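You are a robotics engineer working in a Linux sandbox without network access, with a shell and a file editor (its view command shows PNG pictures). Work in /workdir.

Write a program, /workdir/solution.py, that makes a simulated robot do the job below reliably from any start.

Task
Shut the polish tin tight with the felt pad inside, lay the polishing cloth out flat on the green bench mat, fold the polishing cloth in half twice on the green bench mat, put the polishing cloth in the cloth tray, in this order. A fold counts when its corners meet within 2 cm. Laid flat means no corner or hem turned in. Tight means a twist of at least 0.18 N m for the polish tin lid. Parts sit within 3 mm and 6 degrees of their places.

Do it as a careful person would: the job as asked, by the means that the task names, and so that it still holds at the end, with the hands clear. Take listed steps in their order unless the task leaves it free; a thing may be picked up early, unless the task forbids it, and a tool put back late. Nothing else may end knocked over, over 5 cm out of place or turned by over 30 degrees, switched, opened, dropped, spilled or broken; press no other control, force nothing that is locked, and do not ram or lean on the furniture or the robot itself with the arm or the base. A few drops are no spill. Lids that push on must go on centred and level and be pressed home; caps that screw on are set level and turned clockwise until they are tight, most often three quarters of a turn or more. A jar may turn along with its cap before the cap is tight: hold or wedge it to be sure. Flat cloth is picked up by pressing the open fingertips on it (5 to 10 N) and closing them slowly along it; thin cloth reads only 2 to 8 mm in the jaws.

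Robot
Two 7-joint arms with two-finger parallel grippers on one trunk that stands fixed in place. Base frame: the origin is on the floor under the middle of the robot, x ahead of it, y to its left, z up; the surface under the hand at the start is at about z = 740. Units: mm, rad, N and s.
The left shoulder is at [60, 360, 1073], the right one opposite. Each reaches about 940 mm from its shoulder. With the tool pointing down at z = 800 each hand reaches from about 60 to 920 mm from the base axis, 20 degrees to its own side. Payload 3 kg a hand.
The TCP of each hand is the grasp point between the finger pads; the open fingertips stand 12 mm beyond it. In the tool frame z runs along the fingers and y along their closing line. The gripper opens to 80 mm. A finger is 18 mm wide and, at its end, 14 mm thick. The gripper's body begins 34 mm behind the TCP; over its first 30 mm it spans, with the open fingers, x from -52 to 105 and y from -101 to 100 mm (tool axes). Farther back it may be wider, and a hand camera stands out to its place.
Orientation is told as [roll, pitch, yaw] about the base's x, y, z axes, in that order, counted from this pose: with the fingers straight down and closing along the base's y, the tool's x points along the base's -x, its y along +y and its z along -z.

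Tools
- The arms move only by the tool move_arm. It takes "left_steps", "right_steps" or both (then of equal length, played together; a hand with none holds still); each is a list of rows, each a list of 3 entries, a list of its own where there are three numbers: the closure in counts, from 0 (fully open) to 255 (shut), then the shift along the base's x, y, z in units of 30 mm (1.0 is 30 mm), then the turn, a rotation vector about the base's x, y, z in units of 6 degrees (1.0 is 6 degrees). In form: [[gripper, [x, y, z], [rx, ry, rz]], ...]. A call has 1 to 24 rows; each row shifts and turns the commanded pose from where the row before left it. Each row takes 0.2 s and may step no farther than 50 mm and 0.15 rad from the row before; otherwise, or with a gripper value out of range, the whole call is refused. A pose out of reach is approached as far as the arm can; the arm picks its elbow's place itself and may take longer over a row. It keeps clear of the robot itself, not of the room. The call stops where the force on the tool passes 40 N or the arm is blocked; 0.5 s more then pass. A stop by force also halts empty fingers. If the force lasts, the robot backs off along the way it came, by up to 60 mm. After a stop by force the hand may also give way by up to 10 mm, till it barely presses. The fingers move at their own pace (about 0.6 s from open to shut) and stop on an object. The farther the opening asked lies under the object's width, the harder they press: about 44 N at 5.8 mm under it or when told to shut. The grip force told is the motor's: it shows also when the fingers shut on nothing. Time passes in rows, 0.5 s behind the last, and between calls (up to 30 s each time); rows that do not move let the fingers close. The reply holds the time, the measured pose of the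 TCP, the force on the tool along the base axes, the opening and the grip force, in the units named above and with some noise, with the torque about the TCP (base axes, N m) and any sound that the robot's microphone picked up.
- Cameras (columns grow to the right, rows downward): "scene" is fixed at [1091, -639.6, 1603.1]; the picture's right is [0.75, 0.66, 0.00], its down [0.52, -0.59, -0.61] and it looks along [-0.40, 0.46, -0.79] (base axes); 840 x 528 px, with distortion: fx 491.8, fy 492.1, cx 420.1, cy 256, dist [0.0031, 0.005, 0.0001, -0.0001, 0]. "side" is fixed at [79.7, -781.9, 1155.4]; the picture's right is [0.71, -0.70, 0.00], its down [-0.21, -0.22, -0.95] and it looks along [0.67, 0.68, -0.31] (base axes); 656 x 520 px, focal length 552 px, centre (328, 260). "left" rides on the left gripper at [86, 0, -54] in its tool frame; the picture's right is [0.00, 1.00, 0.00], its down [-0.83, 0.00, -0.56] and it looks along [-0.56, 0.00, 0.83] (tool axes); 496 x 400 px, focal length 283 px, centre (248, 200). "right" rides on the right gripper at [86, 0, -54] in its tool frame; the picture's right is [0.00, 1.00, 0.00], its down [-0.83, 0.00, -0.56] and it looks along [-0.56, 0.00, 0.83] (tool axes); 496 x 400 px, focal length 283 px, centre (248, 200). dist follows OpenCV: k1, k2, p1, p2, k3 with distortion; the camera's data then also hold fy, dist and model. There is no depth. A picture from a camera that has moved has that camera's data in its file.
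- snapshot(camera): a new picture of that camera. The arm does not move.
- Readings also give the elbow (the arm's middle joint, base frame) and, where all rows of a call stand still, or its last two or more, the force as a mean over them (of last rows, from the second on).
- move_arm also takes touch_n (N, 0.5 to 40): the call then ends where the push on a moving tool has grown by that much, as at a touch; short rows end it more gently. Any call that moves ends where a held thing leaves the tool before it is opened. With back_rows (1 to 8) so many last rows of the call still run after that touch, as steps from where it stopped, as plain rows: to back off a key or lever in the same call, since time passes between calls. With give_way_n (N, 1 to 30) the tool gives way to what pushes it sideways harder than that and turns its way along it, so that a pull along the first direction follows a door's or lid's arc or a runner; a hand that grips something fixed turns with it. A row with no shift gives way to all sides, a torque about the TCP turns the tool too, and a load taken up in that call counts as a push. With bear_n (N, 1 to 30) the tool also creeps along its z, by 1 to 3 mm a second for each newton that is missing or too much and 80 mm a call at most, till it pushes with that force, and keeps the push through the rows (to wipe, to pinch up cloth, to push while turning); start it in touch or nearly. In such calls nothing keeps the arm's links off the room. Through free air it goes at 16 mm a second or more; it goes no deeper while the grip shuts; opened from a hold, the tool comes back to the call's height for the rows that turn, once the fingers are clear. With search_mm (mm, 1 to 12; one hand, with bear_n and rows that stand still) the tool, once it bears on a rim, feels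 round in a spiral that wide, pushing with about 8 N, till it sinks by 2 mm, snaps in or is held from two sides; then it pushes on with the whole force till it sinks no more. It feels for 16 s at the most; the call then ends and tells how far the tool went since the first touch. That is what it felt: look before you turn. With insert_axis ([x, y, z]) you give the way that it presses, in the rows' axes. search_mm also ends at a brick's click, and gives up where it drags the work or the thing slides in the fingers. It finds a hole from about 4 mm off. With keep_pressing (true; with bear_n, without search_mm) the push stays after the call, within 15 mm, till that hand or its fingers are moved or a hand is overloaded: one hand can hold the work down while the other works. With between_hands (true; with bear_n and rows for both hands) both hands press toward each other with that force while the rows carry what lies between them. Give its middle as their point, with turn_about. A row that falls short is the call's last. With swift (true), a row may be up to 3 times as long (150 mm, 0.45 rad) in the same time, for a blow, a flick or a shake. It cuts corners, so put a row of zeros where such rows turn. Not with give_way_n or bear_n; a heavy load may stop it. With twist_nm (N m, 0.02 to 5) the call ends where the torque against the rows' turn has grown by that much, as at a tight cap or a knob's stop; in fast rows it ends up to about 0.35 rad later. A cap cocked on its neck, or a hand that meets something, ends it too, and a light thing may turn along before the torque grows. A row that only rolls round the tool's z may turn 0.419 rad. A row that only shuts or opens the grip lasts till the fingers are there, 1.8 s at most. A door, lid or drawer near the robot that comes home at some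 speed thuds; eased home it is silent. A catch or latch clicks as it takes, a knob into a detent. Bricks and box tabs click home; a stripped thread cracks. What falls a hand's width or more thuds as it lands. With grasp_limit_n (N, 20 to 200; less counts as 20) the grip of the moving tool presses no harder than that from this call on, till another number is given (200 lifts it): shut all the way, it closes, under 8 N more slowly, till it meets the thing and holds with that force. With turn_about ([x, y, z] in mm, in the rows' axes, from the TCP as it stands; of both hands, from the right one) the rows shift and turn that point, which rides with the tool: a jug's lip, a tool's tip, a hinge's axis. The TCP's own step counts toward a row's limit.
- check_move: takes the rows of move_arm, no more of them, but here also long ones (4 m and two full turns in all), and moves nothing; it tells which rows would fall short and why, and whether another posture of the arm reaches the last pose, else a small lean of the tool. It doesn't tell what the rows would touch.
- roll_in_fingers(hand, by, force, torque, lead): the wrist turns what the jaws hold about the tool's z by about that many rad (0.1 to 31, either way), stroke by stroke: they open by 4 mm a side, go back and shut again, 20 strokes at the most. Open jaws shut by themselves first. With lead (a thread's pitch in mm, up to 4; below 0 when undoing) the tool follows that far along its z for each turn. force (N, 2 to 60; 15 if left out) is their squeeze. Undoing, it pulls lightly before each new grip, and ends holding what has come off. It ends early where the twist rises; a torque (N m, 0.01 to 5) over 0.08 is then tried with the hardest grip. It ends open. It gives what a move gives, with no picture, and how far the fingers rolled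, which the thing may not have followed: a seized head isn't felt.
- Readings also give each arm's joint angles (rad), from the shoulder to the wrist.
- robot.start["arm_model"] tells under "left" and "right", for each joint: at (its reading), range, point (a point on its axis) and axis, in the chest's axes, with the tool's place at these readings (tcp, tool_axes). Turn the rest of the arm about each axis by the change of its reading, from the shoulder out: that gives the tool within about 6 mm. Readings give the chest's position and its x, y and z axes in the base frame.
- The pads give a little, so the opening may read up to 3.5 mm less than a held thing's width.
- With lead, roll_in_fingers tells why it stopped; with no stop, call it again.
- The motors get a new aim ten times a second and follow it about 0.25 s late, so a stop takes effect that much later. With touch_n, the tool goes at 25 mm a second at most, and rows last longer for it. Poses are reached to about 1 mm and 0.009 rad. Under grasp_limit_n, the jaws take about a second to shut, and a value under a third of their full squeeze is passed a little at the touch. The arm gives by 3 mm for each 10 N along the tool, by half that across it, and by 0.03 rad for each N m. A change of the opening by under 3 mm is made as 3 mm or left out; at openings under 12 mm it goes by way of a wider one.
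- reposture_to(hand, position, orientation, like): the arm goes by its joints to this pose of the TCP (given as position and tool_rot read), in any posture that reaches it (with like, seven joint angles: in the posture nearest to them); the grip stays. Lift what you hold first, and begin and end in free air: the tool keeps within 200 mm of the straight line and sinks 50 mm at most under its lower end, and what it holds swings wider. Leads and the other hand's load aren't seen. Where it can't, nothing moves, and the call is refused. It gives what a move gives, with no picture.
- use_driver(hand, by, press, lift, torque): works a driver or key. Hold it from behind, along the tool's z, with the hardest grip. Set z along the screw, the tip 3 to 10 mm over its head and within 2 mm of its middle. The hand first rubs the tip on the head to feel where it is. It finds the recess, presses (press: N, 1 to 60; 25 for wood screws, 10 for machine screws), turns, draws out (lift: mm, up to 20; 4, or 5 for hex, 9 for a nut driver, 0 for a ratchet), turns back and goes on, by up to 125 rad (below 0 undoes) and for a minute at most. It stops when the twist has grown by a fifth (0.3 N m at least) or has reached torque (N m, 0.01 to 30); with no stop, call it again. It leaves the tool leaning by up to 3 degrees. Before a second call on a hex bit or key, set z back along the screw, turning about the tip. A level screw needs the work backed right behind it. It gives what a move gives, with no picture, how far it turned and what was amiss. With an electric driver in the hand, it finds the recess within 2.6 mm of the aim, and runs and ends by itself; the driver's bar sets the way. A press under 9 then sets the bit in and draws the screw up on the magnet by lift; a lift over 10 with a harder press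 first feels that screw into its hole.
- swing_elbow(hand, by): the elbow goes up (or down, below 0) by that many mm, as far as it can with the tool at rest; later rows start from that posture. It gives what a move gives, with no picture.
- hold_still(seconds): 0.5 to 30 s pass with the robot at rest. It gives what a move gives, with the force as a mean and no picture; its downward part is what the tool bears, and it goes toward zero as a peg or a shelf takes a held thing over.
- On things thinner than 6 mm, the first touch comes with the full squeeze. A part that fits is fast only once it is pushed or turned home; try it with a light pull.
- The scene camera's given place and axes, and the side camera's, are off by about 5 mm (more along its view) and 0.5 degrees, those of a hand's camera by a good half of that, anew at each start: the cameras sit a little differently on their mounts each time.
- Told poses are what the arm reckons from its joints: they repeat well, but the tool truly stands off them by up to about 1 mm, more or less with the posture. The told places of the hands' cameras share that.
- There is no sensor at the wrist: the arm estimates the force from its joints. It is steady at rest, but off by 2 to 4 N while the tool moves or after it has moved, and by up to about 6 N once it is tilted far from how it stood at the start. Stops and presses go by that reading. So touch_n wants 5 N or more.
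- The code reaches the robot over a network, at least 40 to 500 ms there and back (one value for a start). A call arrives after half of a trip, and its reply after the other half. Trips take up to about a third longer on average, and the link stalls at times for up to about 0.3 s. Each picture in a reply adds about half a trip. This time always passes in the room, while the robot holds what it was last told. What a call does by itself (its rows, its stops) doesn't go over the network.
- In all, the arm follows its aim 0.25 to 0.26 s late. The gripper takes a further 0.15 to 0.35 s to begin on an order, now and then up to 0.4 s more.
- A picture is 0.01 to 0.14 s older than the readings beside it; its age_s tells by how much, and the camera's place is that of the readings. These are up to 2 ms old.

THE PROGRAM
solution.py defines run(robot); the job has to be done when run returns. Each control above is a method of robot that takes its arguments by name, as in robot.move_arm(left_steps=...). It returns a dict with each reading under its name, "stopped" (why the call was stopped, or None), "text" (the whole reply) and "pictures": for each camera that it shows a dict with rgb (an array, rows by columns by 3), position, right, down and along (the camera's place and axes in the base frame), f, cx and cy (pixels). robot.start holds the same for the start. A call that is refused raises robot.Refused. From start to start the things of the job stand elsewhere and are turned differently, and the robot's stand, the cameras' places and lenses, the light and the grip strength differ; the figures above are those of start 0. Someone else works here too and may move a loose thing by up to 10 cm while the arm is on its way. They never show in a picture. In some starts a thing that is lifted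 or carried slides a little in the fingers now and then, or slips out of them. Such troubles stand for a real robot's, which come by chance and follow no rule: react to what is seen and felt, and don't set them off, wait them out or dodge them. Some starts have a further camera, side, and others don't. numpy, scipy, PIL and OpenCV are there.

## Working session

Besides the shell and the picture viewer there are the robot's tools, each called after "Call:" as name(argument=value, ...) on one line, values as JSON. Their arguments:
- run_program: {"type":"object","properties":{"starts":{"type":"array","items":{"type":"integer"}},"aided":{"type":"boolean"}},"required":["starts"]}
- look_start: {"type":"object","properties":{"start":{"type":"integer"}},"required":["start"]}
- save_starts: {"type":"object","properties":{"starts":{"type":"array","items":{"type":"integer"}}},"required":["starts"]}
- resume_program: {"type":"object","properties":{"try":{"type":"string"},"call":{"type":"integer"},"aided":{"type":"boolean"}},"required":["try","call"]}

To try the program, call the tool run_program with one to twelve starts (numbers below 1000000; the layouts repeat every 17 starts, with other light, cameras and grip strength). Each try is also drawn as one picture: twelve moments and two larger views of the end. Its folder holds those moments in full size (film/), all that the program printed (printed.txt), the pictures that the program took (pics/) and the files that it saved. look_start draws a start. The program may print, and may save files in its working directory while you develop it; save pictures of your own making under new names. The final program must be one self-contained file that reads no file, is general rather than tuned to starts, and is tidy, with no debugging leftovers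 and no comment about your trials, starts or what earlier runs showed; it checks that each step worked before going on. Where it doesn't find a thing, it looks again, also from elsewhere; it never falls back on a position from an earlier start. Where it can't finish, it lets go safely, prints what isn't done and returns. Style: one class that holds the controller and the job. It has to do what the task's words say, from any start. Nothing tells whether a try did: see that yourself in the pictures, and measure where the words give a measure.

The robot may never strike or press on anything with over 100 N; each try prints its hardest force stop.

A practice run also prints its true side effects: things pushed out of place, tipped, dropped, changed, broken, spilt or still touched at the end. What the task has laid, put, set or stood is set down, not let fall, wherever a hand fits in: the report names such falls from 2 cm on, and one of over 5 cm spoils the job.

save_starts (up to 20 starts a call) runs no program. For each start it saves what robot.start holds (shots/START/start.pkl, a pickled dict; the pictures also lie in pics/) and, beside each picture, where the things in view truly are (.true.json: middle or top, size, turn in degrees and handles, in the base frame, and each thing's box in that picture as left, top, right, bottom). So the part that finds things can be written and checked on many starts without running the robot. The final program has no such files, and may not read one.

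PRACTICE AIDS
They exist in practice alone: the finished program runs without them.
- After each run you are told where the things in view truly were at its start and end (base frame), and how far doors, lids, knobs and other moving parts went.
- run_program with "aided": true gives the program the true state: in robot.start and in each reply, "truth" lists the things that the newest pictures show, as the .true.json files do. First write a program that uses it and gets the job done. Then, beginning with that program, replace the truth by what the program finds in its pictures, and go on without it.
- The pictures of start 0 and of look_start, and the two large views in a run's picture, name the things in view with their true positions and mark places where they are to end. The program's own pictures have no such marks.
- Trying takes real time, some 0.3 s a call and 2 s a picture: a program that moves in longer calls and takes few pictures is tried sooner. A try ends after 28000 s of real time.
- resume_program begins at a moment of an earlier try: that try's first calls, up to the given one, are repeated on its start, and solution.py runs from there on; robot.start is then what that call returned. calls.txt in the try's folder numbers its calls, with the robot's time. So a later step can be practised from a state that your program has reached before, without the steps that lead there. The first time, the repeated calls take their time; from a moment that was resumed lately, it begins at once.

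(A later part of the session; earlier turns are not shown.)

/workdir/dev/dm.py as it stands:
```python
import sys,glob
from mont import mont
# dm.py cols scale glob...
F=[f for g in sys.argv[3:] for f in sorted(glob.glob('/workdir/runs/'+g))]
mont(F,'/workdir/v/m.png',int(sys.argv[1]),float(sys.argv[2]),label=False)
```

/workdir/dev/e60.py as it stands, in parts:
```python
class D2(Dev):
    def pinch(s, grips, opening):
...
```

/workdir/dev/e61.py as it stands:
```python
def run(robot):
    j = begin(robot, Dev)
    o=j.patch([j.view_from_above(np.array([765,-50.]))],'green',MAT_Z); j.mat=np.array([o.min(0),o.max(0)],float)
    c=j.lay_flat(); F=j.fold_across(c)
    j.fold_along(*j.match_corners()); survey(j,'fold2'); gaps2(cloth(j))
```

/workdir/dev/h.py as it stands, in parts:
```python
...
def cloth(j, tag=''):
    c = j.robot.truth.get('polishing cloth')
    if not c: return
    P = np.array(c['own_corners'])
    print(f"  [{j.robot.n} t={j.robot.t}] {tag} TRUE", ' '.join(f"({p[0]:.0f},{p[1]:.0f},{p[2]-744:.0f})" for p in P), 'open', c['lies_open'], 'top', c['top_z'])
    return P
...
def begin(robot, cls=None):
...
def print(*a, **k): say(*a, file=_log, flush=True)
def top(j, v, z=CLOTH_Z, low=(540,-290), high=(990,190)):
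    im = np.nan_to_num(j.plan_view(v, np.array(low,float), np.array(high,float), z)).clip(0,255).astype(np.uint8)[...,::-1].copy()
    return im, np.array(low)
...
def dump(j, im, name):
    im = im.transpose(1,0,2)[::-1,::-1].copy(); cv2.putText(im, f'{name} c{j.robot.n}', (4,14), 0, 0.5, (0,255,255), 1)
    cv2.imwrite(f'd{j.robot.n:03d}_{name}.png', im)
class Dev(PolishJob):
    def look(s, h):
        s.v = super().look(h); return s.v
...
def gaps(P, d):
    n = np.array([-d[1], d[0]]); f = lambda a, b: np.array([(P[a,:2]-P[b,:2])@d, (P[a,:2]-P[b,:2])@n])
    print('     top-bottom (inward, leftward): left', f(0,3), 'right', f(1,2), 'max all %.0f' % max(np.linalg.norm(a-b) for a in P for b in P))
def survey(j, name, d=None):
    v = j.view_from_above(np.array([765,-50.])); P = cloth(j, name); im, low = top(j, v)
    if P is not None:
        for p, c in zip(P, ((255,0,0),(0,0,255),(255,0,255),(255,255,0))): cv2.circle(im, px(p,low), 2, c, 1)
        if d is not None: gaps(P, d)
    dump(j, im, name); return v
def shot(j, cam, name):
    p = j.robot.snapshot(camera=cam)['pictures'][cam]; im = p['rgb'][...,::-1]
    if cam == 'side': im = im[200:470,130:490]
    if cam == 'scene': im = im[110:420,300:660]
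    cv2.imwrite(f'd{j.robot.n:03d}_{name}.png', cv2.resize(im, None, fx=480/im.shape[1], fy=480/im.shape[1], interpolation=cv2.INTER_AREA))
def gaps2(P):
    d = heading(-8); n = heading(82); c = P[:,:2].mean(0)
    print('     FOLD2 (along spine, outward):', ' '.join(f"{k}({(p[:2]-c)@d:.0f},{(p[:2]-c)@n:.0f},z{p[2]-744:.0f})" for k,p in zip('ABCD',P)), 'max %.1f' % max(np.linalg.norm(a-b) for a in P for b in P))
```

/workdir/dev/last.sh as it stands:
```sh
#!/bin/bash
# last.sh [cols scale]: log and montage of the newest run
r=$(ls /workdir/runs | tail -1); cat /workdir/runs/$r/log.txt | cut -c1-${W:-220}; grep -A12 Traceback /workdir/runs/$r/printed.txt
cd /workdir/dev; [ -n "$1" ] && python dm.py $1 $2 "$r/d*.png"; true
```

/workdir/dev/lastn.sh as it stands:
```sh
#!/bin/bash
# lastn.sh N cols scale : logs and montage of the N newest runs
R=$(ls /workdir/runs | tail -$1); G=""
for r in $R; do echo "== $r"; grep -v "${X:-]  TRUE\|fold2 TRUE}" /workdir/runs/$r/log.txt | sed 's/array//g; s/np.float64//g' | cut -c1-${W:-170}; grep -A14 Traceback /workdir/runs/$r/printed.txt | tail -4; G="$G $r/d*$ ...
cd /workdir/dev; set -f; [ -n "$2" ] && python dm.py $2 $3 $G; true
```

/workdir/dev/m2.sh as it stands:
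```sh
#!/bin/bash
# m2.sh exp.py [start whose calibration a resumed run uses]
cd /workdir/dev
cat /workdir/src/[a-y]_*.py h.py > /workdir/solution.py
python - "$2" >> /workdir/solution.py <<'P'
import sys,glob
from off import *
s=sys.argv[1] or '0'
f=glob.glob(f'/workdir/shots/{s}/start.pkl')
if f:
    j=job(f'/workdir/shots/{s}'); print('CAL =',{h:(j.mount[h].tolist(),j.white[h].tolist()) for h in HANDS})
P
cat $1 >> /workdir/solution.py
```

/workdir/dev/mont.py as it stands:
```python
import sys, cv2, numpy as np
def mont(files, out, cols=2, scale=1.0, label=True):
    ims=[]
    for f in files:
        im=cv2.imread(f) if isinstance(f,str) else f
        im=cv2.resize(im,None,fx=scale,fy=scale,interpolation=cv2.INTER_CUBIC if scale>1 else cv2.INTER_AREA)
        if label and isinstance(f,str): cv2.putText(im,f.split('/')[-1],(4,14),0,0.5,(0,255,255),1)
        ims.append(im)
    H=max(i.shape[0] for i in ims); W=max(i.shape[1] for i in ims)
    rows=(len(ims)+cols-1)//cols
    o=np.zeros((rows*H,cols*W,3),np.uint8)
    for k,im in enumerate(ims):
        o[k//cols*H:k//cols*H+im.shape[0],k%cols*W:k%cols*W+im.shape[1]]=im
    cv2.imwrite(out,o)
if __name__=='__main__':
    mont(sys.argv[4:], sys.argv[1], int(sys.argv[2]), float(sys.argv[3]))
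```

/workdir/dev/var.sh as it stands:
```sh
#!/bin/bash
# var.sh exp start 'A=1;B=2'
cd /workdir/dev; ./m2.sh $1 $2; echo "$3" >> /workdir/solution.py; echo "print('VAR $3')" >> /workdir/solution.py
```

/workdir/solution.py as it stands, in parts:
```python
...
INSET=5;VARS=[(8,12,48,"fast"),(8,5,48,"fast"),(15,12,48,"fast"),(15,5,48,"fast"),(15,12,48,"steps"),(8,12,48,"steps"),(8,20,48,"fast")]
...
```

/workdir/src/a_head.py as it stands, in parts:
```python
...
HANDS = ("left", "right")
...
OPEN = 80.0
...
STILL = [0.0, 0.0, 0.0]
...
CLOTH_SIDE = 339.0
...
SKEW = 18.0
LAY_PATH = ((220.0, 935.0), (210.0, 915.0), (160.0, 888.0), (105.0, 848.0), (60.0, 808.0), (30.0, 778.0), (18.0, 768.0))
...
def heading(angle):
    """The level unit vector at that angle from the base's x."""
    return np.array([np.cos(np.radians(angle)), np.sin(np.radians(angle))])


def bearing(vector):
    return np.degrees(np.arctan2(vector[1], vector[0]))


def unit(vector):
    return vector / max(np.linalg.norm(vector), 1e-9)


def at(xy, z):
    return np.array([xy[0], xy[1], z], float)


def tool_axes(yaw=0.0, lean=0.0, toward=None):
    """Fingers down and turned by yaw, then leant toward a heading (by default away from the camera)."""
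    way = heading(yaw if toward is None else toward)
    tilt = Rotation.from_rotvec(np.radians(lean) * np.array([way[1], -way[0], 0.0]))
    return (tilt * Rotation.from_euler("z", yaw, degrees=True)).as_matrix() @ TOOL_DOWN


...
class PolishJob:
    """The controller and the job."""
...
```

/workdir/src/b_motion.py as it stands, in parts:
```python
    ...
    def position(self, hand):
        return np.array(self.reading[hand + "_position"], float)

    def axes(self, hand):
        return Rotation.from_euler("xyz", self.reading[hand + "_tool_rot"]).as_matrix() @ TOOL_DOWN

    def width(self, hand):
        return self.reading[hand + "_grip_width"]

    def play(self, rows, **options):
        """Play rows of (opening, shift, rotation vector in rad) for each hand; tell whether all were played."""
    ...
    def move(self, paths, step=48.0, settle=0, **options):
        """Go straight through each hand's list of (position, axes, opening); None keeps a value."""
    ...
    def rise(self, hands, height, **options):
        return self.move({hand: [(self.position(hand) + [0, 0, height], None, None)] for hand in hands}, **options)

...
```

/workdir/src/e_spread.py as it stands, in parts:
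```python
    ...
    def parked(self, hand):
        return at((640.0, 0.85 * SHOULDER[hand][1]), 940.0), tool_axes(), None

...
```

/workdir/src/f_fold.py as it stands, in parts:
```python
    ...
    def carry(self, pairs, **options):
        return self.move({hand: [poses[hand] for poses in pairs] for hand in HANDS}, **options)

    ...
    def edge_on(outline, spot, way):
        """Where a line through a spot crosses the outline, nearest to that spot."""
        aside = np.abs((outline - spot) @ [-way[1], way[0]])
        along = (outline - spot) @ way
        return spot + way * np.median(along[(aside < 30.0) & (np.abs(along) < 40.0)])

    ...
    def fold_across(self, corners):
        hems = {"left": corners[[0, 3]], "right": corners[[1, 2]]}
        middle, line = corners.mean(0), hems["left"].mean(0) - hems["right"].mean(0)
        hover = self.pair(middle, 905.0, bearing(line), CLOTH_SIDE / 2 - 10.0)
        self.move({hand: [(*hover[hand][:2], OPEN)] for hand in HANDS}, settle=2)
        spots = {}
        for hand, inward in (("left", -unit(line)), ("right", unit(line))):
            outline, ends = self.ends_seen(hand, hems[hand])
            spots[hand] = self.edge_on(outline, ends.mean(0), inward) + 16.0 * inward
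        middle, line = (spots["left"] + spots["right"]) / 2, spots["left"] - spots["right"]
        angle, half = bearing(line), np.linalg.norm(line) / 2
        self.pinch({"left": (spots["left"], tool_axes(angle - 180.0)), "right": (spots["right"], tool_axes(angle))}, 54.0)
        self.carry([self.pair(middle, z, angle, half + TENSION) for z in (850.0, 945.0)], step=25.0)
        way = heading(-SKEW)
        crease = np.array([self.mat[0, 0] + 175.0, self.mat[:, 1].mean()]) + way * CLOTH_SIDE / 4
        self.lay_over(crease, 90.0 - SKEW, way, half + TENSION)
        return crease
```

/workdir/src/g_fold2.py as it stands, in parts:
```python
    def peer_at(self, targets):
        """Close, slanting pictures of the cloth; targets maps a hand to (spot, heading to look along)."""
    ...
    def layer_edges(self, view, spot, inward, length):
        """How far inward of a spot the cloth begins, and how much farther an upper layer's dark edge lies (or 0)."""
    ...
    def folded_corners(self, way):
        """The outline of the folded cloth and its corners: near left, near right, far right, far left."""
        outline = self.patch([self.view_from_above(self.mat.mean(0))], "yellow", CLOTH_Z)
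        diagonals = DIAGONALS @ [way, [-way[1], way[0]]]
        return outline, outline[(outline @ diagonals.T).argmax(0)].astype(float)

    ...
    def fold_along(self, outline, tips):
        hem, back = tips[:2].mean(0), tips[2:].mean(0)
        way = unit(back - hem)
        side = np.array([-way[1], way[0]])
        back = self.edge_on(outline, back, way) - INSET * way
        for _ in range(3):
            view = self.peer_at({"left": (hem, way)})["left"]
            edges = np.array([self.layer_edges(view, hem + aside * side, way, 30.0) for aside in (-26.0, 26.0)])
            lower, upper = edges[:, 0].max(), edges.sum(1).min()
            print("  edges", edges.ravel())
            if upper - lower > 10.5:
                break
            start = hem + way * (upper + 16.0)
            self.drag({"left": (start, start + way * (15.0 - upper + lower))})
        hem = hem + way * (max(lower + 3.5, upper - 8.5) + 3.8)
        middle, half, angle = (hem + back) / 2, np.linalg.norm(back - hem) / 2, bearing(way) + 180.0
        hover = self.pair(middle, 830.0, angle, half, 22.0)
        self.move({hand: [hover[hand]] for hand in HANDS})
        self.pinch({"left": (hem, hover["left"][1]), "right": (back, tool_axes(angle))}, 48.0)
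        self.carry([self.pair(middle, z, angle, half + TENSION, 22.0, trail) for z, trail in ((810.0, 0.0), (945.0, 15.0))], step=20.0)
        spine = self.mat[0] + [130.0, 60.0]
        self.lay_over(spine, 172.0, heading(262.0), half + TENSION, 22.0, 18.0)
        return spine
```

```bash
cd /workdir/dev; ./last.sh 5 0.55
```

```text
VAR INSET=5;VARS=[(8,12,48,"fast"),(8,5,48,"fast"),(15,12,48,"fast"),(15,5,48,"fast"),(15,12,48,"steps"),(8,12,48,"steps"),(8,20,48,"fast")]
0 (8, 12, 48, 'fast') L 341 before [176.1 177.9] gathered [10.2 17.9] w 7.6 F [-0.9, -1.1, 7.2] m -0.01 z 758.7 side 0.2
     released L 316
1 (8, 5, 48, 'fast') L 336 before [175.7 171.5] gathered [ 2.1 12.6] w 7.2 F [-2.0, -2.7, 6.6] m 0.12 z 758.8 side -0.8
     released L 315
  [34] stop=None ('r', [815.3, -52.4, 795.9], [-1.1, 0.0, -1.0], 47.5) right hand OOR: row 1 (row 1: the arm is stretched; short by 32.0 mm and 0.0 rad)
  [36] stop=None ('r', [814.0, -52.6, 784.9], [-1.0, -0.1, -1.3], 47.5) right hand OOR: row 2 (row 2: the arm is stretched; short by 0.0 mm and 0.0 rad)
2 (15, 12, 48, 'fast') L 333 before [172.7 170.1] gathered [0.  0.1] w 0.0 F [-1.0, -0.1, -1.3] m 0.15 z 784.9 side -1.1
  [39] stop=None ('r', [813.4, -52.9, 777.5], [0.6, -0.6, -0.4], 0.0) right hand OOR: row 1 (row 1: the arm is stretched; short by 12.0 mm and 0.0 rad)
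     released L 333
  [45] stop=None ('l', [532.8, 13.9, 959.0], [-1.5, 0.4, 0.0], 80.2) ('r', [815.4, -53.3, 812.6], [-0.1, -0.4, -1.6], 47.9) right hand OOR: row 21 (row 21: the arm is stretched; short by 14.0 mm and 0.14 rad)
  [46] stop=None ('r', [815.5, -53.7, 807.8], [0.3, -1.0, -0.4], 47.9) right hand OOR: row 1 (row 1: the arm is stretched; short by 20.0 mm and 0.052 rad)
  [48] stop=None ('r', [813.7, -53.9, 792.4], [-0.7, -0.7, -0.3], 47.9) right hand OOR: row 3 (row 3: the arm is stretched; short by 0.0 mm and 0.0 rad)
3 (15, 5, 48, 'fast') L 333 before [174.  169.1] gathered [-0.9  0.1] w 0.0 F [-0.7, -0.7, -0.3] m 0.09 z 792.4 side -2.3
  [51] stop=None ('r', [813.8, -54.2, 785.8], [-0.7, -0.2, -1.5], 0.0) right hand OOR: row 1 (row 1: the arm is stretched; short by 20.0 mm and 0.0 rad)
     released L 333
  [58] stop=None ('r', [815.0, -52.0, 799.6], [0.8, -0.5, -1.1], 47.9) right hand OOR: row 1 (row 1: the arm is stretched; short by 35.0 mm and 0.0 rad)
  [60] stop=None ('r', [814.3, -52.6, 786.2], [-0.3, -0.8, 0.0], 47.9) right hand OOR: row 3 (row 3: the arm is stretched; short by 0.0 mm and 0.0 rad)
4 (15, 12, 48, 'steps') L 333 before [172.9 170.1] gathered [0. 0.] w 0.0 F [-0.3, -0.8, 0.0] m 0.17 z 786.2 side -1.2
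  [63] stop=None ('r', [813.3, -52.3, 777.8], [-0.6, -0.4, -1.4], 0.0) right hand OOR: row 1 (row 1: the arm is stretched; short by 12.0 mm and 0.0 rad)
     released L 333
  [70] stop=None ('r', [815.5, -52.2, 800.4], [-0.5, 0.0, -1.8], 47.9) right hand OOR: row 1 (row 1: the arm is stretched; short by 37.0 mm and 0.0 rad)
  [72] stop=None ('r', [814.8, -52.6, 791.4], [-0.5, 0.7, -0.5], 47.9) right hand OOR: row 3 (row 3: the arm is stretched; short by 0.0 mm and 0.0 rad)
5 (8, 12, 48, 'steps') L 333 before [173.7 171.2] gathered [0.5 0. ] w 0.0 F [-0.5, 0.7, -0.5] m -0.10 z 791.4 side -1.5
  [75] stop=None ('r', [813.8, -52.7, 785.3], [0.0, -0.7, -1.4], 0.0) right hand OOR: row 1 (row 1: the arm is stretched; short by 19.0 mm and 0.0 rad)
     released L 335
  [84] stop=None ('r', [808.4, -49.0, 758.8], [-0.7, 0.2, 2.0], 47.9) right hand OOR: row 2 (row 2: the arm is stretched; short by 0.0 mm and 0.0 rad)
6 (8, 20, 48, 'fast') L 335 before [176.2 174.6] gathered [ 6.8 11. ] w 2.7 F [-0.7, 0.2, 2.0] m 0.01 z 758.8 side 0.6
     released L 309
```

View /workdir/v/m.png

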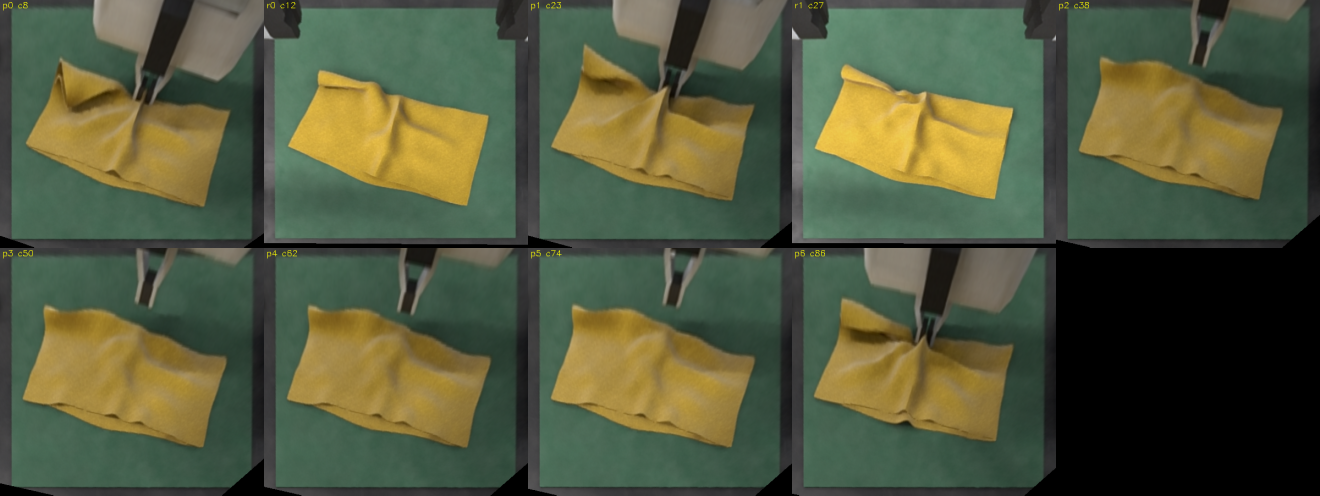

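```bash
cd /workdir/dev; cat e19.py e24.py e25.py | cut -c1-170; ls ../runs/020_*/ ../runs/026_*/ | tr '\n' ' ' | cut -c1-700
```

```text
def run(robot):
    b = B(robot); b.quiet=True
    for w, force, tl, tr, yl, yr, xl, xr in [(40,8,4,8,132,-175,735,744),(40,8,8,4,132,-175,735,744),(30,8,6,6,60,-110,737,748),(40,12,3,6,60,-110,737,748)]:
        T = {'left': ([xl,yl],[-1,0],-90,tl), 'right': ([xr,yr],[-1,0],90,tr)}
        rep = rake(b, T, w, force, rows=6)
        st = [(rep[h+'_position'], rep[h+'_force'], rep[h+'_grip_width']) for h in T]
        lift(b, T, 25)
        b.snap('left'); b.snap('right')
        print(w, force, tl, tr, st, [(b.last[h+'_grip_width'], b.last[h+'_finger_force']) for h in T], b.cloth()['own_corners'])
        unrake(b, T, w)
        b.snap('left'); b.snap('right')
        print('    ', b.cloth()['own_corners'], b.last['time'])
def run(robot):
    b = B(robot); b.quiet=True
    b.go(left=([675,110,840],ori(-90,5,-90),None), right=([570,-150,870],ori(0),None), wait=2)
    b.snap('left')
    nip(b, {'left': ([675,111],-90,5)})
    pl = b.pos('left')
    b.go(left=[(pl+[0,0,15],None,255),(pl+[0,0,25],ori(-135,18,-135),255)], step=10, wait=2)
    b.go(right=([575,-20,840],ori(0,12,0),None))
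    b.snap('right')
    nip(b, {'right': ([570,-5],0,12)}, s=20)
    pr = b.pos('right')
    b.go(right=[(pr+[0,0,15],None,255),(pr+[0,0,25],ori(45,15,45),255)], step=10, wait=2)
    b.snap('side')
    half = np.linalg.norm(b.pos('left')-b.pos('right'))/2; print(half, b.last['left_grip_width'], b.last['right_grip_width'])
    if min(b.last['left_grip_width'], b.last['right_grip_width'])<1: return
    path(b, [pair(645,30,880,42,half,15,14), pair(650,0,990,25,half), pair(610,-50,1095,0,half)], step=25, wait=4)
    show(b,'side')
    path(b, [pair(600,-50,1075,0,half), pair(620,-50,1050,0,half), pair(755,-50,910,0,half)], step=20, wait=2)
    show(b,'side'); b.snap('left'); b.snap('right')
    path(b, [pair(670,-50,825,0,half)], step=20, wait=2)
    show(b,'side'); b.snap('left'); b.snap('right')
    path(b, [pair(615,-50,772,0,half)], step=20, wait=2)
    show(b,'side'); b.snap('left'); b.snap('right')
def run(robot):
    b = B(robot); b.quiet=True
    pl, pr = b.pos('left'), b.pos('right'); print(pl, pr)
    m = (pl+pr)/2; psi=48; d=u2(-psi); half=71
    def at(s, z): p = m+d*s; return pair(p[0],p[1],z,psi,half,14,14)
    path(b, [at(0,790)], step=3, touch_n=6); print(b.pos('left'), b.pos('right'))
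    path(b, [at(10,850), at(30,915)], step=15, wait=3)
    show(b,'side'); b.snap('left'); b.snap('right')
    path(b, [at(70,890), at(120,835)], step=15, wait=2)
    show(b,'side'); b.snap('left'); b.snap('right')
    c = np.array(b.cloth()['own_corners'])
    e = (c[1]+c[2])/2 - m; s = e@d - 25; print(s, e@u2(90-psi))
    path(b, [at(s-25,790), at(s,772)], step=15, wait=2)
    show(b,'side'); b.snap('left'); b.snap('right')
    b.go(left=(None,None,cnt(40)), right=(None,None,cnt(40)), wait=3)
    b.go(**{h: (b.pos(h)+[0,0,60],None,None) for h in ('left','right')})
    show(b,'side'); b.snap('left'); b.snap('right')
    b.go(left=(b.pos('left')+[-50,150,60],ori(-70),None), right=(b.pos('right')+[0,-50,60],ori(0),None))
    overview(b)
../runs/020_start0/: calls.txt film film.png pics printed.txt solution.py  ../runs/026_start0/: calls.txt film film.png pics printed.txt solution.py 
```

```bash
cd /workdir; python - <<'E'
import re
p='src/g_fold2.py'; s=open(p).read()
s=s.replace("""        back = self.edge_on(outline, back, way) - INSET * way
""","""        stations = [np.mean([self.edge_on(outline, spot + sign * CLOTH_SIDE / 2 * side, side) for sign in (-1, 1)], 0)
                    for spot in (hem + 40.0 * way, back - 40.0 * way)]
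        print("  MID edge-tips", (stations[0] - hem) @ side, (stations[1] - back) @ side)
        hem = hem + side * ((stations[0] - hem) @ side + LEAD[0])
        back = back + side * ((stations[1] - back) @ side + LEAD[1])
        back = self.edge_on(outline, back, way) - INSET * way
        way = unit(back - hem)
""")
open(p,'w').write(s)
p='src/f_fold.py'; s=open(p).read()
s=s.replace("self.mat[0, 0] + 175.0","self.mat[0, 0] + 162.0")
open(p,'w').write(s)
p='dev/h.py'; s=open(p).read()
s=s.replace("print('     top-bottom (inward, leftward): left', f(0,3), 'right', f(1,2), 'max all %.0f' % max(np.linalg.norm(a-b) for a in P for b in P))","print('     T-B', f(0,3), f(1,2))")
s=s.replace("'     FOLD2 (along spine, outward):'","'     FOLD2'")
open(p,'w').write(s)
E
cat > dev/f2.sh <<'E'
#!/bin/bash
# f2.sh [run]: one line a start
n=${1:-$(ls /workdir/runs | tail -1 | cut -c1-3)}
for r in /workdir/runs/${n}_*; do L=$r/log.txt; echo "$(basename $r | cut -c10-) n$(grep -c 'spread TRUE' $L) st$(grep -c 'stop=' $L) m$(grep -c ' match ' $L)$(grep T-B $L | tail -1 | tr -s ' ') MID$(grep MID $L | awk '{printf "%.1f,%.1f",$3,$4}') w$(grep pinch $L | tail -1 | sed 's/[^0-9. ]//g' | tr -s ' ') $(grep FOLD2 $L | cut -c12- | sed 's/,z[-0-9]*//g' | tr '\n' '|')"; grep -A14 Traceback $r/printed.txt | tail -2; done
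E
chmod +x dev/f2.sh; cd dev; ./var.sh e61.py 0 'INSET=11.0;LEAD=(4,8)'
```

```text
(no output)
```

Call:
run_program(starts=[13,14,15,16,17,18], aided=true)

```text
start 13: the program ran to its end; ended at 236 s after 111 calls; force stops 0; side effects: none; picture: runs/079_start13/film.png
truly, at the start (base frame, mm): polish tin middle [729.0, 239.0, 760.0], turned -95.0 degrees; felt pad middle [846.0, 340.0, 746.0], turned -59.0 degrees; polish tin lid middle [824.0, 233.0, 746.0], turned -81.0 degrees; polishing cloth middle [765.0, -29.0, 759.0], its own corners [[660.0, 30.0, 745.0], [696.0, -147.0, 745.0], [853.0, -96.0, 745.0], [822.0, 88.0, 745.0]], 33% lying open; green bench mat top [765.0, -50.0, 744.0], turned -90.0 degrees; cloth tray top [765.0, -415.0, 744.0], turned -90.0 degrees; cloth tray middle [765.0, -415.0, 755.0], turned -90.0 degrees
truly, at the end (base frame, mm): polish tin middle [729.0, 239.0, 760.0], turned -95.0 degrees; felt pad middle [846.0, 340.0, 746.0], turned -59.0 degrees; polish tin lid middle [824.0, 233.0, 746.0], turned -81.0 degrees; polishing cloth middle [697.0, -124.0, 749.0], its own corners [[633.0, -32.0, 750.0], [616.0, -48.0, 745.0], [618.0, -37.0, 746.0], [638.0, -32.0, 747.0]], 27% lying open; green bench mat top [765.0, -50.0, 744.0], turned -90.0 degrees; cloth tray top [765.0, -415.0, 744.0], turned -90.0 degrees

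start 14: the program ran to its end; ended at 217 s after 101 calls; force stops 0; side effects: none; picture: runs/079_start14/film.png
truly, at the start (base frame, mm): polish tin middle [645.0, 238.0, 760.0], turned -65.0 degrees; felt pad middle [679.0, 353.0, 746.0], turned -54.0 degrees; polish tin lid middle [832.0, 255.0, 746.0], turned -79.0 degrees; polishing cloth middle [765.0, -29.0, 759.0], its own corners [[660.0, 30.0, 745.0], [696.0, -147.0, 745.0], [853.0, -96.0, 745.0], [822.0, 88.0, 745.0]], 33% lying open; green bench mat top [765.0, -50.0, 744.0], turned -90.0 degrees; cloth tray top [765.0, -415.0, 744.0], turned -90.0 degrees
truly, at the end (base frame, mm): polish tin middle [645.0, 238.0, 760.0], turned -65.0 degrees; felt pad middle [679.0, 353.0, 746.0], turned -54.0 degrees; polish tin lid middle [832.0, 255.0, 746.0], turned -79.0 degrees; polishing cloth middle [697.0, -119.0, 749.0], its own corners [[626.0, -26.0, 750.0], [619.0, -36.0, 745.0], [634.0, -26.0, 747.0], [640.0, -24.0, 748.0]], 27% lying open; green bench mat top [765.0, -50.0, 744.0], turned -90.0 degrees; cloth tray top [765.0, -415.0, 744.0], turned -90.0 degrees

start 15: the program ran to its end; ended at 231 s after 116 calls; force stops 0; side effects: none; picture: runs/079_start15/film.png
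truly, at the start (base frame, mm): polish tin middle [726.0, 248.0, 760.0], turned -79.0 degrees; felt pad middle [793.0, 366.0, 746.0], turned -71.0 degrees; polish tin lid middle [855.0, 244.0, 746.0], turned -110.0 degrees; polishing cloth middle [765.0, -29.0, 759.0], its own corners [[660.0, 30.0, 745.0], [696.0, -147.0, 745.0], [853.0, -96.0, 745.0], [822.0, 88.0, 745.0]], 33% lying open; green bench mat top [765.0, -50.0, 744.0], turned -90.0 degrees; cloth tray top [765.0, -415.0, 744.0], turned -90.0 degrees; cloth tray middle [765.0, -415.0, 755.0], turned -90.0 degrees
truly, at the end (base frame, mm): polish tin middle [726.0, 248.0, 760.0], turned -79.0 degrees; felt pad middle [793.0, 366.0, 746.0], turned -71.0 degrees; polish tin lid middle [855.0, 244.0, 746.0], turned -110.0 degrees; polishing cloth middle [659.0, -95.0, 760.0], its own corners [[550.0, -46.0, 744.0], [631.0, -44.0, 745.0], [577.0, -33.0, 745.0], [570.0, -37.0, 745.0]], 25% lying open; green bench mat top [765.0, -50.0, 744.0], turned -90.0 degrees; cloth tray top [765.0, -415.0, 744.0], turned -90.0 degrees

start 16: the program ran to its end; ended at 195 s after 96 calls; force stops 0; side effects: none; picture: runs/079_start16/film.png
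truly, at the start (base frame, mm): polish tin middle [696.0, 284.0, 760.0], turned -88.0 degrees; felt pad middle [760.0, 358.0, 746.0], turned -83.0 degrees; polish tin lid middle [804.0, 241.0, 746.0], turned -113.0 degrees; polishing cloth middle [765.0, -29.0, 759.0], its own corners [[660.0, 30.0, 745.0], [696.0, -147.0, 745.0], [853.0, -96.0, 745.0], [822.0, 88.0, 745.0]], 33% lying open; green bench mat top [765.0, -50.0, 744.0], turned -90.0 degrees; cloth tray top [765.0, -415.0, 744.0], turned -90.0 degrees; cloth tray middle [765.0, -415.0, 755.0], turned -90.0 degrees
truly, at the end (base frame, mm): polish tin middle [696.0, 284.0, 760.0], turned -88.0 degrees; felt pad middle [760.0, 358.0, 746.0], turned -83.0 degrees; polish tin lid middle [804.0, 241.0, 746.0], turned -113.0 degrees; polishing cloth middle [644.0, -88.0, 760.0], its own corners [[552.0, -29.0, 748.0], [561.0, -39.0, 745.0], [547.0, -30.0, 746.0], [629.0, -45.0, 764.0]], 20% lying open; green bench mat top [765.0, -50.0, 744.0], turned -90.0 degrees; cloth tray top [765.0, -415.0, 744.0], turned -90.0 degrees

start 17: the program ran to its end; ended at 247 s after 121 calls; force stops 0; side effects: none; picture: runs/079_start17/film.png
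truly, at the start (base frame, mm): polish tin middle [674.0, 251.0, 760.0], turned -78.0 degrees; felt pad middle [795.0, 379.0, 746.0], turned -65.0 degrees; polish tin lid middle [816.0, 240.0, 746.0], turned -101.0 degrees; polishing cloth middle [765.0, -29.0, 759.0], its own corners [[660.0, 30.0, 745.0], [696.0, -147.0, 745.0], [853.0, -96.0, 745.0], [822.0, 88.0, 745.0]], 33% lying open; green bench mat top [765.0, -50.0, 744.0], turned -90.0 degrees; cloth tray top [765.0, -415.0, 744.0], turned -90.0 degrees; cloth tray middle [765.0, -415.0, 755.0], turned -90.0 degrees
truly, at the end (base frame, mm): polish tin middle [606.0, 272.0, 760.0], turned -76.0 degrees; felt pad middle [795.0, 379.0, 746.0], turned -65.0 degrees; polish tin lid middle [816.0, 240.0, 746.0], turned -101.0 degrees; polishing cloth middle [653.0, -91.0, 757.0], its own corners [[579.0, -25.0, 751.0], [547.0, -38.0, 745.0], [542.0, -36.0, 746.0], [588.0, -36.0, 752.0]], 24% lying open; green bench mat top [765.0, -50.0, 744.0], turned -90.0 degrees; cloth tray top [765.0, -415.0, 744.0], turned -90.0 degrees

start 18: the program ran to its end; ended at 199 s after 96 calls; force stops 1, the hardest at 40 N; side effects: none; picture: runs/079_start18/film.png
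truly, at the start (base frame, mm): polish tin middle [687.0, 235.0, 760.0], turned -112.0 degrees; felt pad middle [807.0, 321.0, 746.0], turned -122.0 degrees; polish tin lid middle [805.0, 237.0, 746.0], turned -76.0 degrees; polishing cloth middle [765.0, -29.0, 759.0], its own corners [[660.0, 30.0, 745.0], [696.0, -147.0, 745.0], [853.0, -96.0, 745.0], [822.0, 88.0, 745.0]], 33% lying open; green bench mat top [765.0, -50.0, 744.0], turned -90.0 degrees; cloth tray top [765.0, -415.0, 744.0], turned -90.0 degrees; cloth tray middle [765.0, -415.0, 755.0], turned -90.0 degrees
truly, at the end (base frame, mm): polish tin middle [687.0, 235.0, 760.0], turned -112.0 degrees; felt pad middle [807.0, 321.0, 746.0], turned -122.0 degrees; polish tin lid middle [805.0, 237.0, 746.0], turned -76.0 degrees; polishing cloth middle [691.0, -120.0, 751.0], its own corners [[631.0, -29.0, 750.0], [614.0, -44.0, 745.0], [612.0, -29.0, 747.0], [634.0, -30.0, 748.0]], 27% lying open; green bench mat top [765.0, -50.0, 744.0], turned -90.0 degrees; cloth tray top [765.0, -415.0, 744.0], turned -90.0 degrees
```

```bash
cd /workdir/dev; ./f2.sh; python dm.py 6 0.46 "079_*/d*fold2.png"
```

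```text
13 n13 st1 m2 T-B [-6.3 3.2] [-3.8 1.9] MID-1.3,-2.8 w 3.0 2.1 A(6,6) B(-9,-12) C(-8,-1) D(11,7) max 27.3|
14 n11 st0 m2 T-B [-8.2 2.6] [-1.6 1.6] MID-0.3,-3.2 w 8.6 10.1 A(-4,1) B(-10,-9) C(4,3) D(10,5) max 24.4|
15 n14 st0 m2 T-B [-4.4 3.8] [-1.9 2.5] MID-1.5,-4.3 w 4.6 0.0 A(-31,-10) B(49,3) C(-6,6) D(-12,1) max 81.0|
16 n10 st0 m2 T-B [-2.8 5.4] [-3.4 4.1] MID-0.6,-3.6 w 3.7 0.0 A(-21,4) B(-11,-5) C(-26,2) D(57,-1) max 85.3|
17 n15 st0 m2 T-B [-1.2 3.8] [-4.7 4.8] MID-1.5,-2.7 w 4.3 1.4 A(14,11) B(-16,-7) C(-21,-5) D(24,1) max 46.4|
18 n10 st1 m2 T-B [-6.9 2. ] [-2.5 1.3] MID-1.6,-3.2 w 4.4 2.0 A(8,5) B(-7,-12) C(-11,2) D(11,5) max 24.6|
```

View /workdir/v/m.png

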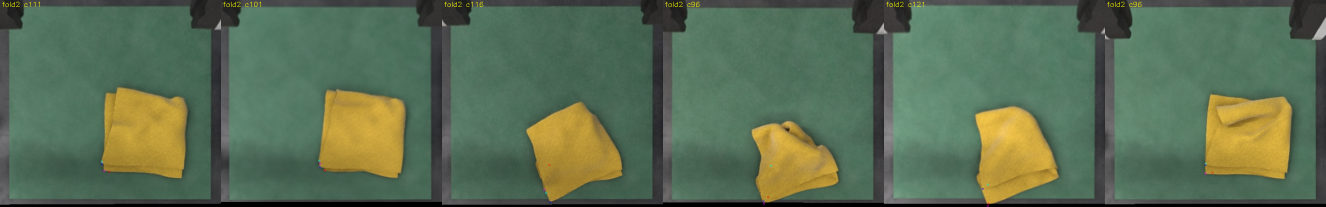

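```bash
cd /workdir/dev; grep -h stop= ../runs/079_start1[38]/log.txt | cut -c1-200; grep -h 'MID\|edges\|pinch' ../runs/079_start15/log.txt; grep -n 'folded TRUE' ../runs/079_start1[456]/log.txt | cut -c1-60; cat > e63.py <<'E'
def tilt(ax, deg, toward):
    w = heading(toward); return Rotation.from_rotvec(np.radians(deg)*np.array([w[1],-w[0],0])).as_matrix() @ ax
def run(robot):
    j = begin(robot, Dev); j.mat=np.array([[552,-267],[979,168.]])
    outline, tips = PolishJob.folded_corners(j, heading(-SKEW))
    hem, back = tips[:2].mean(0), tips[2:].mean(0); way = unit(back-hem); side = np.array([-way[1], way[0]])
    st = [np.mean([j.edge_on(outline, spot + s*CLOTH_SIDE/2*side, side) for s in (-1,1)], 0) for spot in (hem+40*way, back-40*way)]
    hem = hem + side*((st[0]-hem)@side + LEAD[0]); back = j.edge_on(outline, back + side*((st[1]-back)@side + LEAD[1]), way); way = unit(back-hem); b = bearing(way)
    def R(b, trail, out): return tilt(tool_axes(b+90, trail), out, b+180)
    view = j.peer_at({"left": (hem, way)})["left"]
    e = np.array([j.layer_edges(view, hem + a*side, way, 30.0) for a in (-26.,26.)]); lower, upper = e[:,0].max(), e.sum(1).min(); print('edges', e.ravel())
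    hem = hem + way*(max(lower+3.5, upper-8.5)+3.8)
    ax = R(b, LEAN, 0); spot = back + way*(4 - W/2) - 12*ax[:2,2]
    j.move({'left':[j.parked('left')], 'right':[(at(spot,830.),ax,W)]}); j.move({'right':[(at(spot,766.),ax,W)]})
    j.play({'right': [(W,STILL,STILL)]*7 + [(W*(1-i/4), at(-way*W/8,0), STILL) for i in (1,2,3,4)] + [(0.,STILL,STILL)]}, bear_n=7., insert_axis=[0,0,-1], grasp_limit_n=200)
    j.play({'right': [(0.0,[0,0,2],STILL)]*2 + [(0.0,STILL,STILL)]*3}); print('rake', j.width('right'), j.position('right'))
    tip = j.position('right') + 12*j.axes('right')[:,2]
    j.move({'left':[(at(back-300*way,960.), tool_axes(b,22), OPEN)], 'right':[(tip+[0,0,6]-12*R(b,15,OUT)[:,2], R(b,15,OUT), None)]}); im,low = top(j, j.look('left')); dump(j,im,'raked')
    la = tool_axes(b, 24.); j.move({'left':[(at(hem-30*way,830.), la, 48.)]}); j.pinch({'left':(hem,la)}, 48.)
    mid, half = (hem+tip[:2])/2, np.linalg.norm(tip[:2]-hem)/2 + PULL; print('span', 2*half)
    def pair(mid, z, b, trail, out):
        ax = R(b, trail, out); w = heading(b)
        return {'left': (at(mid-half*w, z), tool_axes(b, 24.), None), 'right': (at(mid+half*w, z-12)-12*ax[:,2], ax, None)}
    j.carry([pair(mid, 810., b, 15, OUT), pair(mid, 945., b, 15, 20)], step=20.)
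    spine = j.mat[0] + [130., 60.]; w = heading(262.)
    poses = [pair(spine-w*k, z, -8., 18, 20) for k, z in LAY_PATH]
    j.carry(poses[:1], step=25., settle=3); shot(j,'scene','hang'); print('widths', [j.width(h) for h in HANDS]); gaps2(cloth(j))
    j.carry(poses[1:], step=18.); shot(j,'scene','laid')
    j.move({h: [(None,None,24.)] for h in HANDS}, settle=1); j.rise(HANDS, 60.)
    survey(j,'fold2'); gaps2(cloth(j))
E
./var.sh e63.py 15 'INSET=5;LEAD=(3,3);W=28.;LEAN=8.;OUT=10.;PULL=0.'
```

```text
  [47] stop=None ('l', [893.7, 113.8, 760.1], [-1.6, 0.1, 5.8], 0.0) ('r', [840.7, -176.3, 758.5], [-2.8, -1.0, 7.1], 0.0) left hand OOR: row 5 (row 5: the arm is stretched; short by 0.0 mm and 0.0 ra
  [87] stop=stopped in row 7 (left hand): the force on the tool passed i ('l', [641.2, -16.9, 760.3], [0.9, -1.1, -1.1], 4.4) ('r', [788.5, -61.0, 758.8], [0.7, -0.4, 1.4], 2.0) stops so far: 1, the h
  pinch True [('left', 3.0), ('right', 2.7)]
  MID edge-tips -1.5124754361958077 -4.283116279492551
  edges [-10.8  15.8 -11.7  17.8]
  pinch False [('left', 4.6), ('right', 0.0)]
../runs/079_start14/log.txt:28:  [75 t=162.5] folded TRUE (6
../runs/079_start14/log.txt:32:  [83 t=174.6] folded TRUE (6
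../runs/079_start15/log.txt:34:  [90 t=180.1] folded TRUE (6
../runs/079_start15/log.txt:38:  [98 t=192.9] folded TRUE (6
../runs/079_start16/log.txt:26:  [70 t=144.6] folded TRUE (6
../runs/079_start16/log.txt:30:  [78 t=156.2] folded TRUE (6
```

Call:
resume_program(try="079_start15", call=101, aided=true)

```text
start 15: the program ran to its end; ended at 235 s after 24 calls; force stops 0; side effects: none; picture: runs/080_start15/film.png
truly, at the start (base frame, mm): polish tin middle [726.0, 248.0, 760.0], turned -79.0 degrees; felt pad middle [793.0, 366.0, 746.0], turned -71.0 degrees; polish tin lid middle [855.0, 244.0, 746.0], turned -110.0 degrees; polishing cloth middle [765.0, -29.0, 759.0], its own corners [[660.0, 30.0, 745.0], [696.0, -147.0, 745.0], [853.0, -96.0, 745.0], [822.0, 88.0, 745.0]], 33% lying open; green bench mat top [765.0, -50.0, 744.0], turned -90.0 degrees; cloth tray top [765.0, -415.0, 744.0], turned -90.0 degrees; cloth tray middle [765.0, -415.0, 755.0], turned -90.0 degrees
truly, at the end (base frame, mm): polish tin middle [726.0, 248.0, 760.0], turned -79.0 degrees; felt pad middle [793.0, 366.0, 746.0], turned -71.0 degrees; polish tin lid middle [855.0, 244.0, 746.0], turned -110.0 degrees; polishing cloth middle [774.0, -36.0, 768.0], its own corners [[714.0, 5.0, 746.0], [708.0, -79.0, 745.0], [694.0, -60.0, 745.0], [712.0, 3.0, 745.0]], 19% lying open; green bench mat top [765.0, -50.0, 744.0], turned -90.0 degrees; cloth tray top [765.0, -415.0, 744.0], turned -90.0 degrees
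```

```bash
cd /workdir/dev; ./last.sh 4 0.7
```

```text
VAR INSET=5;LEAD=(3,3);W=28.;LEAN=8.;OUT=10.;PULL=0.
edges [-11.5  15.5 -12.5  17.5]
rake 2.2 [775.5 -66.6 760.2]
  pinch True [('left', 2.7)]
span 140.59608952049527
  [17] stop=None ('l', [644.1, -3.7, 940.7], [1.7, -3.9, -1.6], 2.7) ('r', [779.9, -50.3, 940.4], [-0.8, 1.0, -0.9], 2.2) right hand OOR: row 1 (row 1: the arm is stretched; short by 4.0 mm and 0.017 rad)
widths [2.7, 2.2]
  [18 t=228.1]  TRUE (651,19,33) (669,-24,32) (654,-11,27) (653,3,28) open 0.12 top 945.0
     FOLD2 A(-9,21,z33) B(15,-19,z32) C(-2,-8,z27) D(-5,6,z28) max 46.6
  [19] stop=None ('l', [642.9, 1.1, 931.6], [1.6, -1.8, 0.3], 2.7) ('r', [779.3, -48.8, 938.9], [-0.1, 0.1, -1.2], 2.2) right hand OOR: row 1 (row 1: the arm is stretched; short by 14.0 mm and 0.035 rad)
  [22] stop=None ('l', [643.2, 1.3, 992.6], [1.4, -2.0, 0.7], 23.8) ('r', [776.9, -50.2, 969.1], [-1.6, -0.5, -1.6], 24.0) right hand OOR: row 2 (row 2: the arm is stretched; short by 30.0 mm and 0.0 rad)
  [24 t=234.8] fold2 TRUE (714,5,2) (708,-79,1) (694,-60,1) (712,3,1) open 0.19 top 835.0
  [24 t=234.8]  TRUE (714,5,2) (708,-79,1) (694,-60,1) (712,3,1) open 0.19 top 835.0
     FOLD2 A(2,38,z2) B(7,-46,z1) C(-9,-29,z1) D(-0,36,z1) max 84.2
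```

View /workdir/v/m.png

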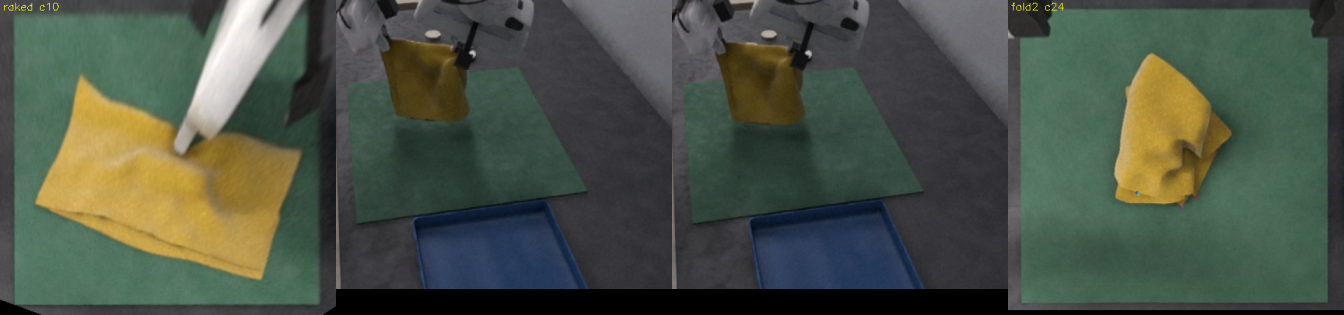

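```bash
cd /workdir/dev; sed -i 's/pair(mid, 945., b, 15, 20)/pair(mid, 945., b, 15, OUT)/; s/pair(spine-w\*k, z, -8., 18, 20)/pair(spine-w*k, z, -8., 18, OUT if k>150 else OUT2)/; s/; shot(j,.scene.,.hang.)//' e63.py; ./var.sh e63.py 15 'INSET=5;LEAD=(3,3);W=28.;LEAN=8.;OUT=10.;OUT2=15.;PULL=0.'
```

```text
(no output)
```

Call:
resume_program(try="079_start15", call=101, aided=true)

```text
start 15: the program ran to its end; ended at 240 s after 23 calls; force stops 0; side effects: none; picture: runs/081_start15/film.png
truly, at the start (base frame, mm): polish tin middle [726.0, 248.0, 760.0], turned -79.0 degrees; felt pad middle [793.0, 366.0, 746.0], turned -71.0 degrees; polish tin lid middle [855.0, 244.0, 746.0], turned -110.0 degrees; polishing cloth middle [765.0, -29.0, 759.0], its own corners [[660.0, 30.0, 745.0], [696.0, -147.0, 745.0], [853.0, -96.0, 745.0], [822.0, 88.0, 745.0]], 33% lying open; green bench mat top [765.0, -50.0, 744.0], turned -90.0 degrees; cloth tray top [765.0, -415.0, 744.0], turned -90.0 degrees; cloth tray middle [765.0, -415.0, 755.0], turned -90.0 degrees
truly, at the end (base frame, mm): polish tin middle [726.0, 248.0, 760.0], turned -79.0 degrees; felt pad middle [793.0, 366.0, 746.0], turned -71.0 degrees; polish tin lid middle [855.0, 244.0, 746.0], turned -110.0 degrees; polishing cloth middle [703.0, -131.0, 750.0], its own corners [[634.0, -9.0, 745.0], [692.0, -52.0, 745.0], [662.0, -45.0, 745.0], [625.0, -27.0, 745.0]], 31% lying open; green bench mat top [765.0, -50.0, 744.0], turned -90.0 degrees; cloth tray top [765.0, -415.0, 744.0], turned -90.0 degrees
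```

```bash
cd /workdir/dev; ./var.sh e63.py 16 'INSET=5;LEAD=(3,3);W=28.;LEAN=8.;OUT=10.;OUT2=15.;PULL=2.'
```

```text
(no output)
```

Call:
resume_program(try="079_start16", call=81, aided=true)

```text
start 16: the program ran to its end; ended at 205 s after 23 calls; force stops 0; side effects: none; picture: runs/082_start16/film.png
truly, at the start (base frame, mm): polish tin middle [696.0, 284.0, 760.0], turned -88.0 degrees; felt pad middle [760.0, 358.0, 746.0], turned -83.0 degrees; polish tin lid middle [804.0, 241.0, 746.0], turned -113.0 degrees; polishing cloth middle [765.0, -29.0, 759.0], its own corners [[660.0, 30.0, 745.0], [696.0, -147.0, 745.0], [853.0, -96.0, 745.0], [822.0, 88.0, 745.0]], 33% lying open; green bench mat top [765.0, -50.0, 744.0], turned -90.0 degrees; cloth tray top [765.0, -415.0, 744.0], turned -90.0 degrees; cloth tray middle [765.0, -415.0, 755.0], turned -90.0 degrees
truly, at the end (base frame, mm): polish tin middle [696.0, 284.0, 760.0], turned -88.0 degrees; felt pad middle [760.0, 358.0, 746.0], turned -83.0 degrees; polish tin lid middle [804.0, 241.0, 746.0], turned -113.0 degrees; polishing cloth middle [704.0, -132.0, 751.0], its own corners [[643.0, -25.0, 750.0], [656.0, -46.0, 745.0], [645.0, -32.0, 745.0], [653.0, -32.0, 747.0]], 26% lying open; green bench mat top [765.0, -50.0, 744.0], turned -90.0 degrees; cloth tray top [765.0, -415.0, 744.0], turned -90.0 degrees
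```

```bash
cd /workdir/dev; ./lastn.sh 2 3 0.7
```

```text
== 081_start15
VAR INSET=5;LEAD=(3,3);W=28.;LEAN=8.;OUT=10.;OUT2=15.;PULL=0.
edges [-10.7  15.2 -11.9  17.8]
rake 2.2 [774.8 -68.2 760.2]
  pinch True [('left', 2.4)]
span 140.44061139041287
widths [2.4, 2.2]
     FOLD2 A(-5,28,z15) B(26,-25,z25) C(-5,-15,z25) D(-16,12,z25) max 62.6
     FOLD2 A(-22,21,z1) B(41,-13,z1) C(10,-10,z1) D(-29,2,z1) max 72.2
== 082_start16
VAR INSET=5;LEAD=(3,3);W=28.;LEAN=8.;OUT=10.;OUT2=15.;PULL=2.
edges [-11.8  15.2 -13.   17.2]
rake 2.2 [770.9 -66.2 759.2]
  pinch True [('left', 3.0)]
span 140.72022142158724
widths [3.0, 2.2]
     FOLD2 A(-3,13,z25) B(9,-9,z26) C(-9,-5,z20) D(3,1,z23) max 25.7
     FOLD2 A(-7,8,z6) B(8,-11,z1) C(-4,1,z1) D(3,2,z3) max 25.2
```

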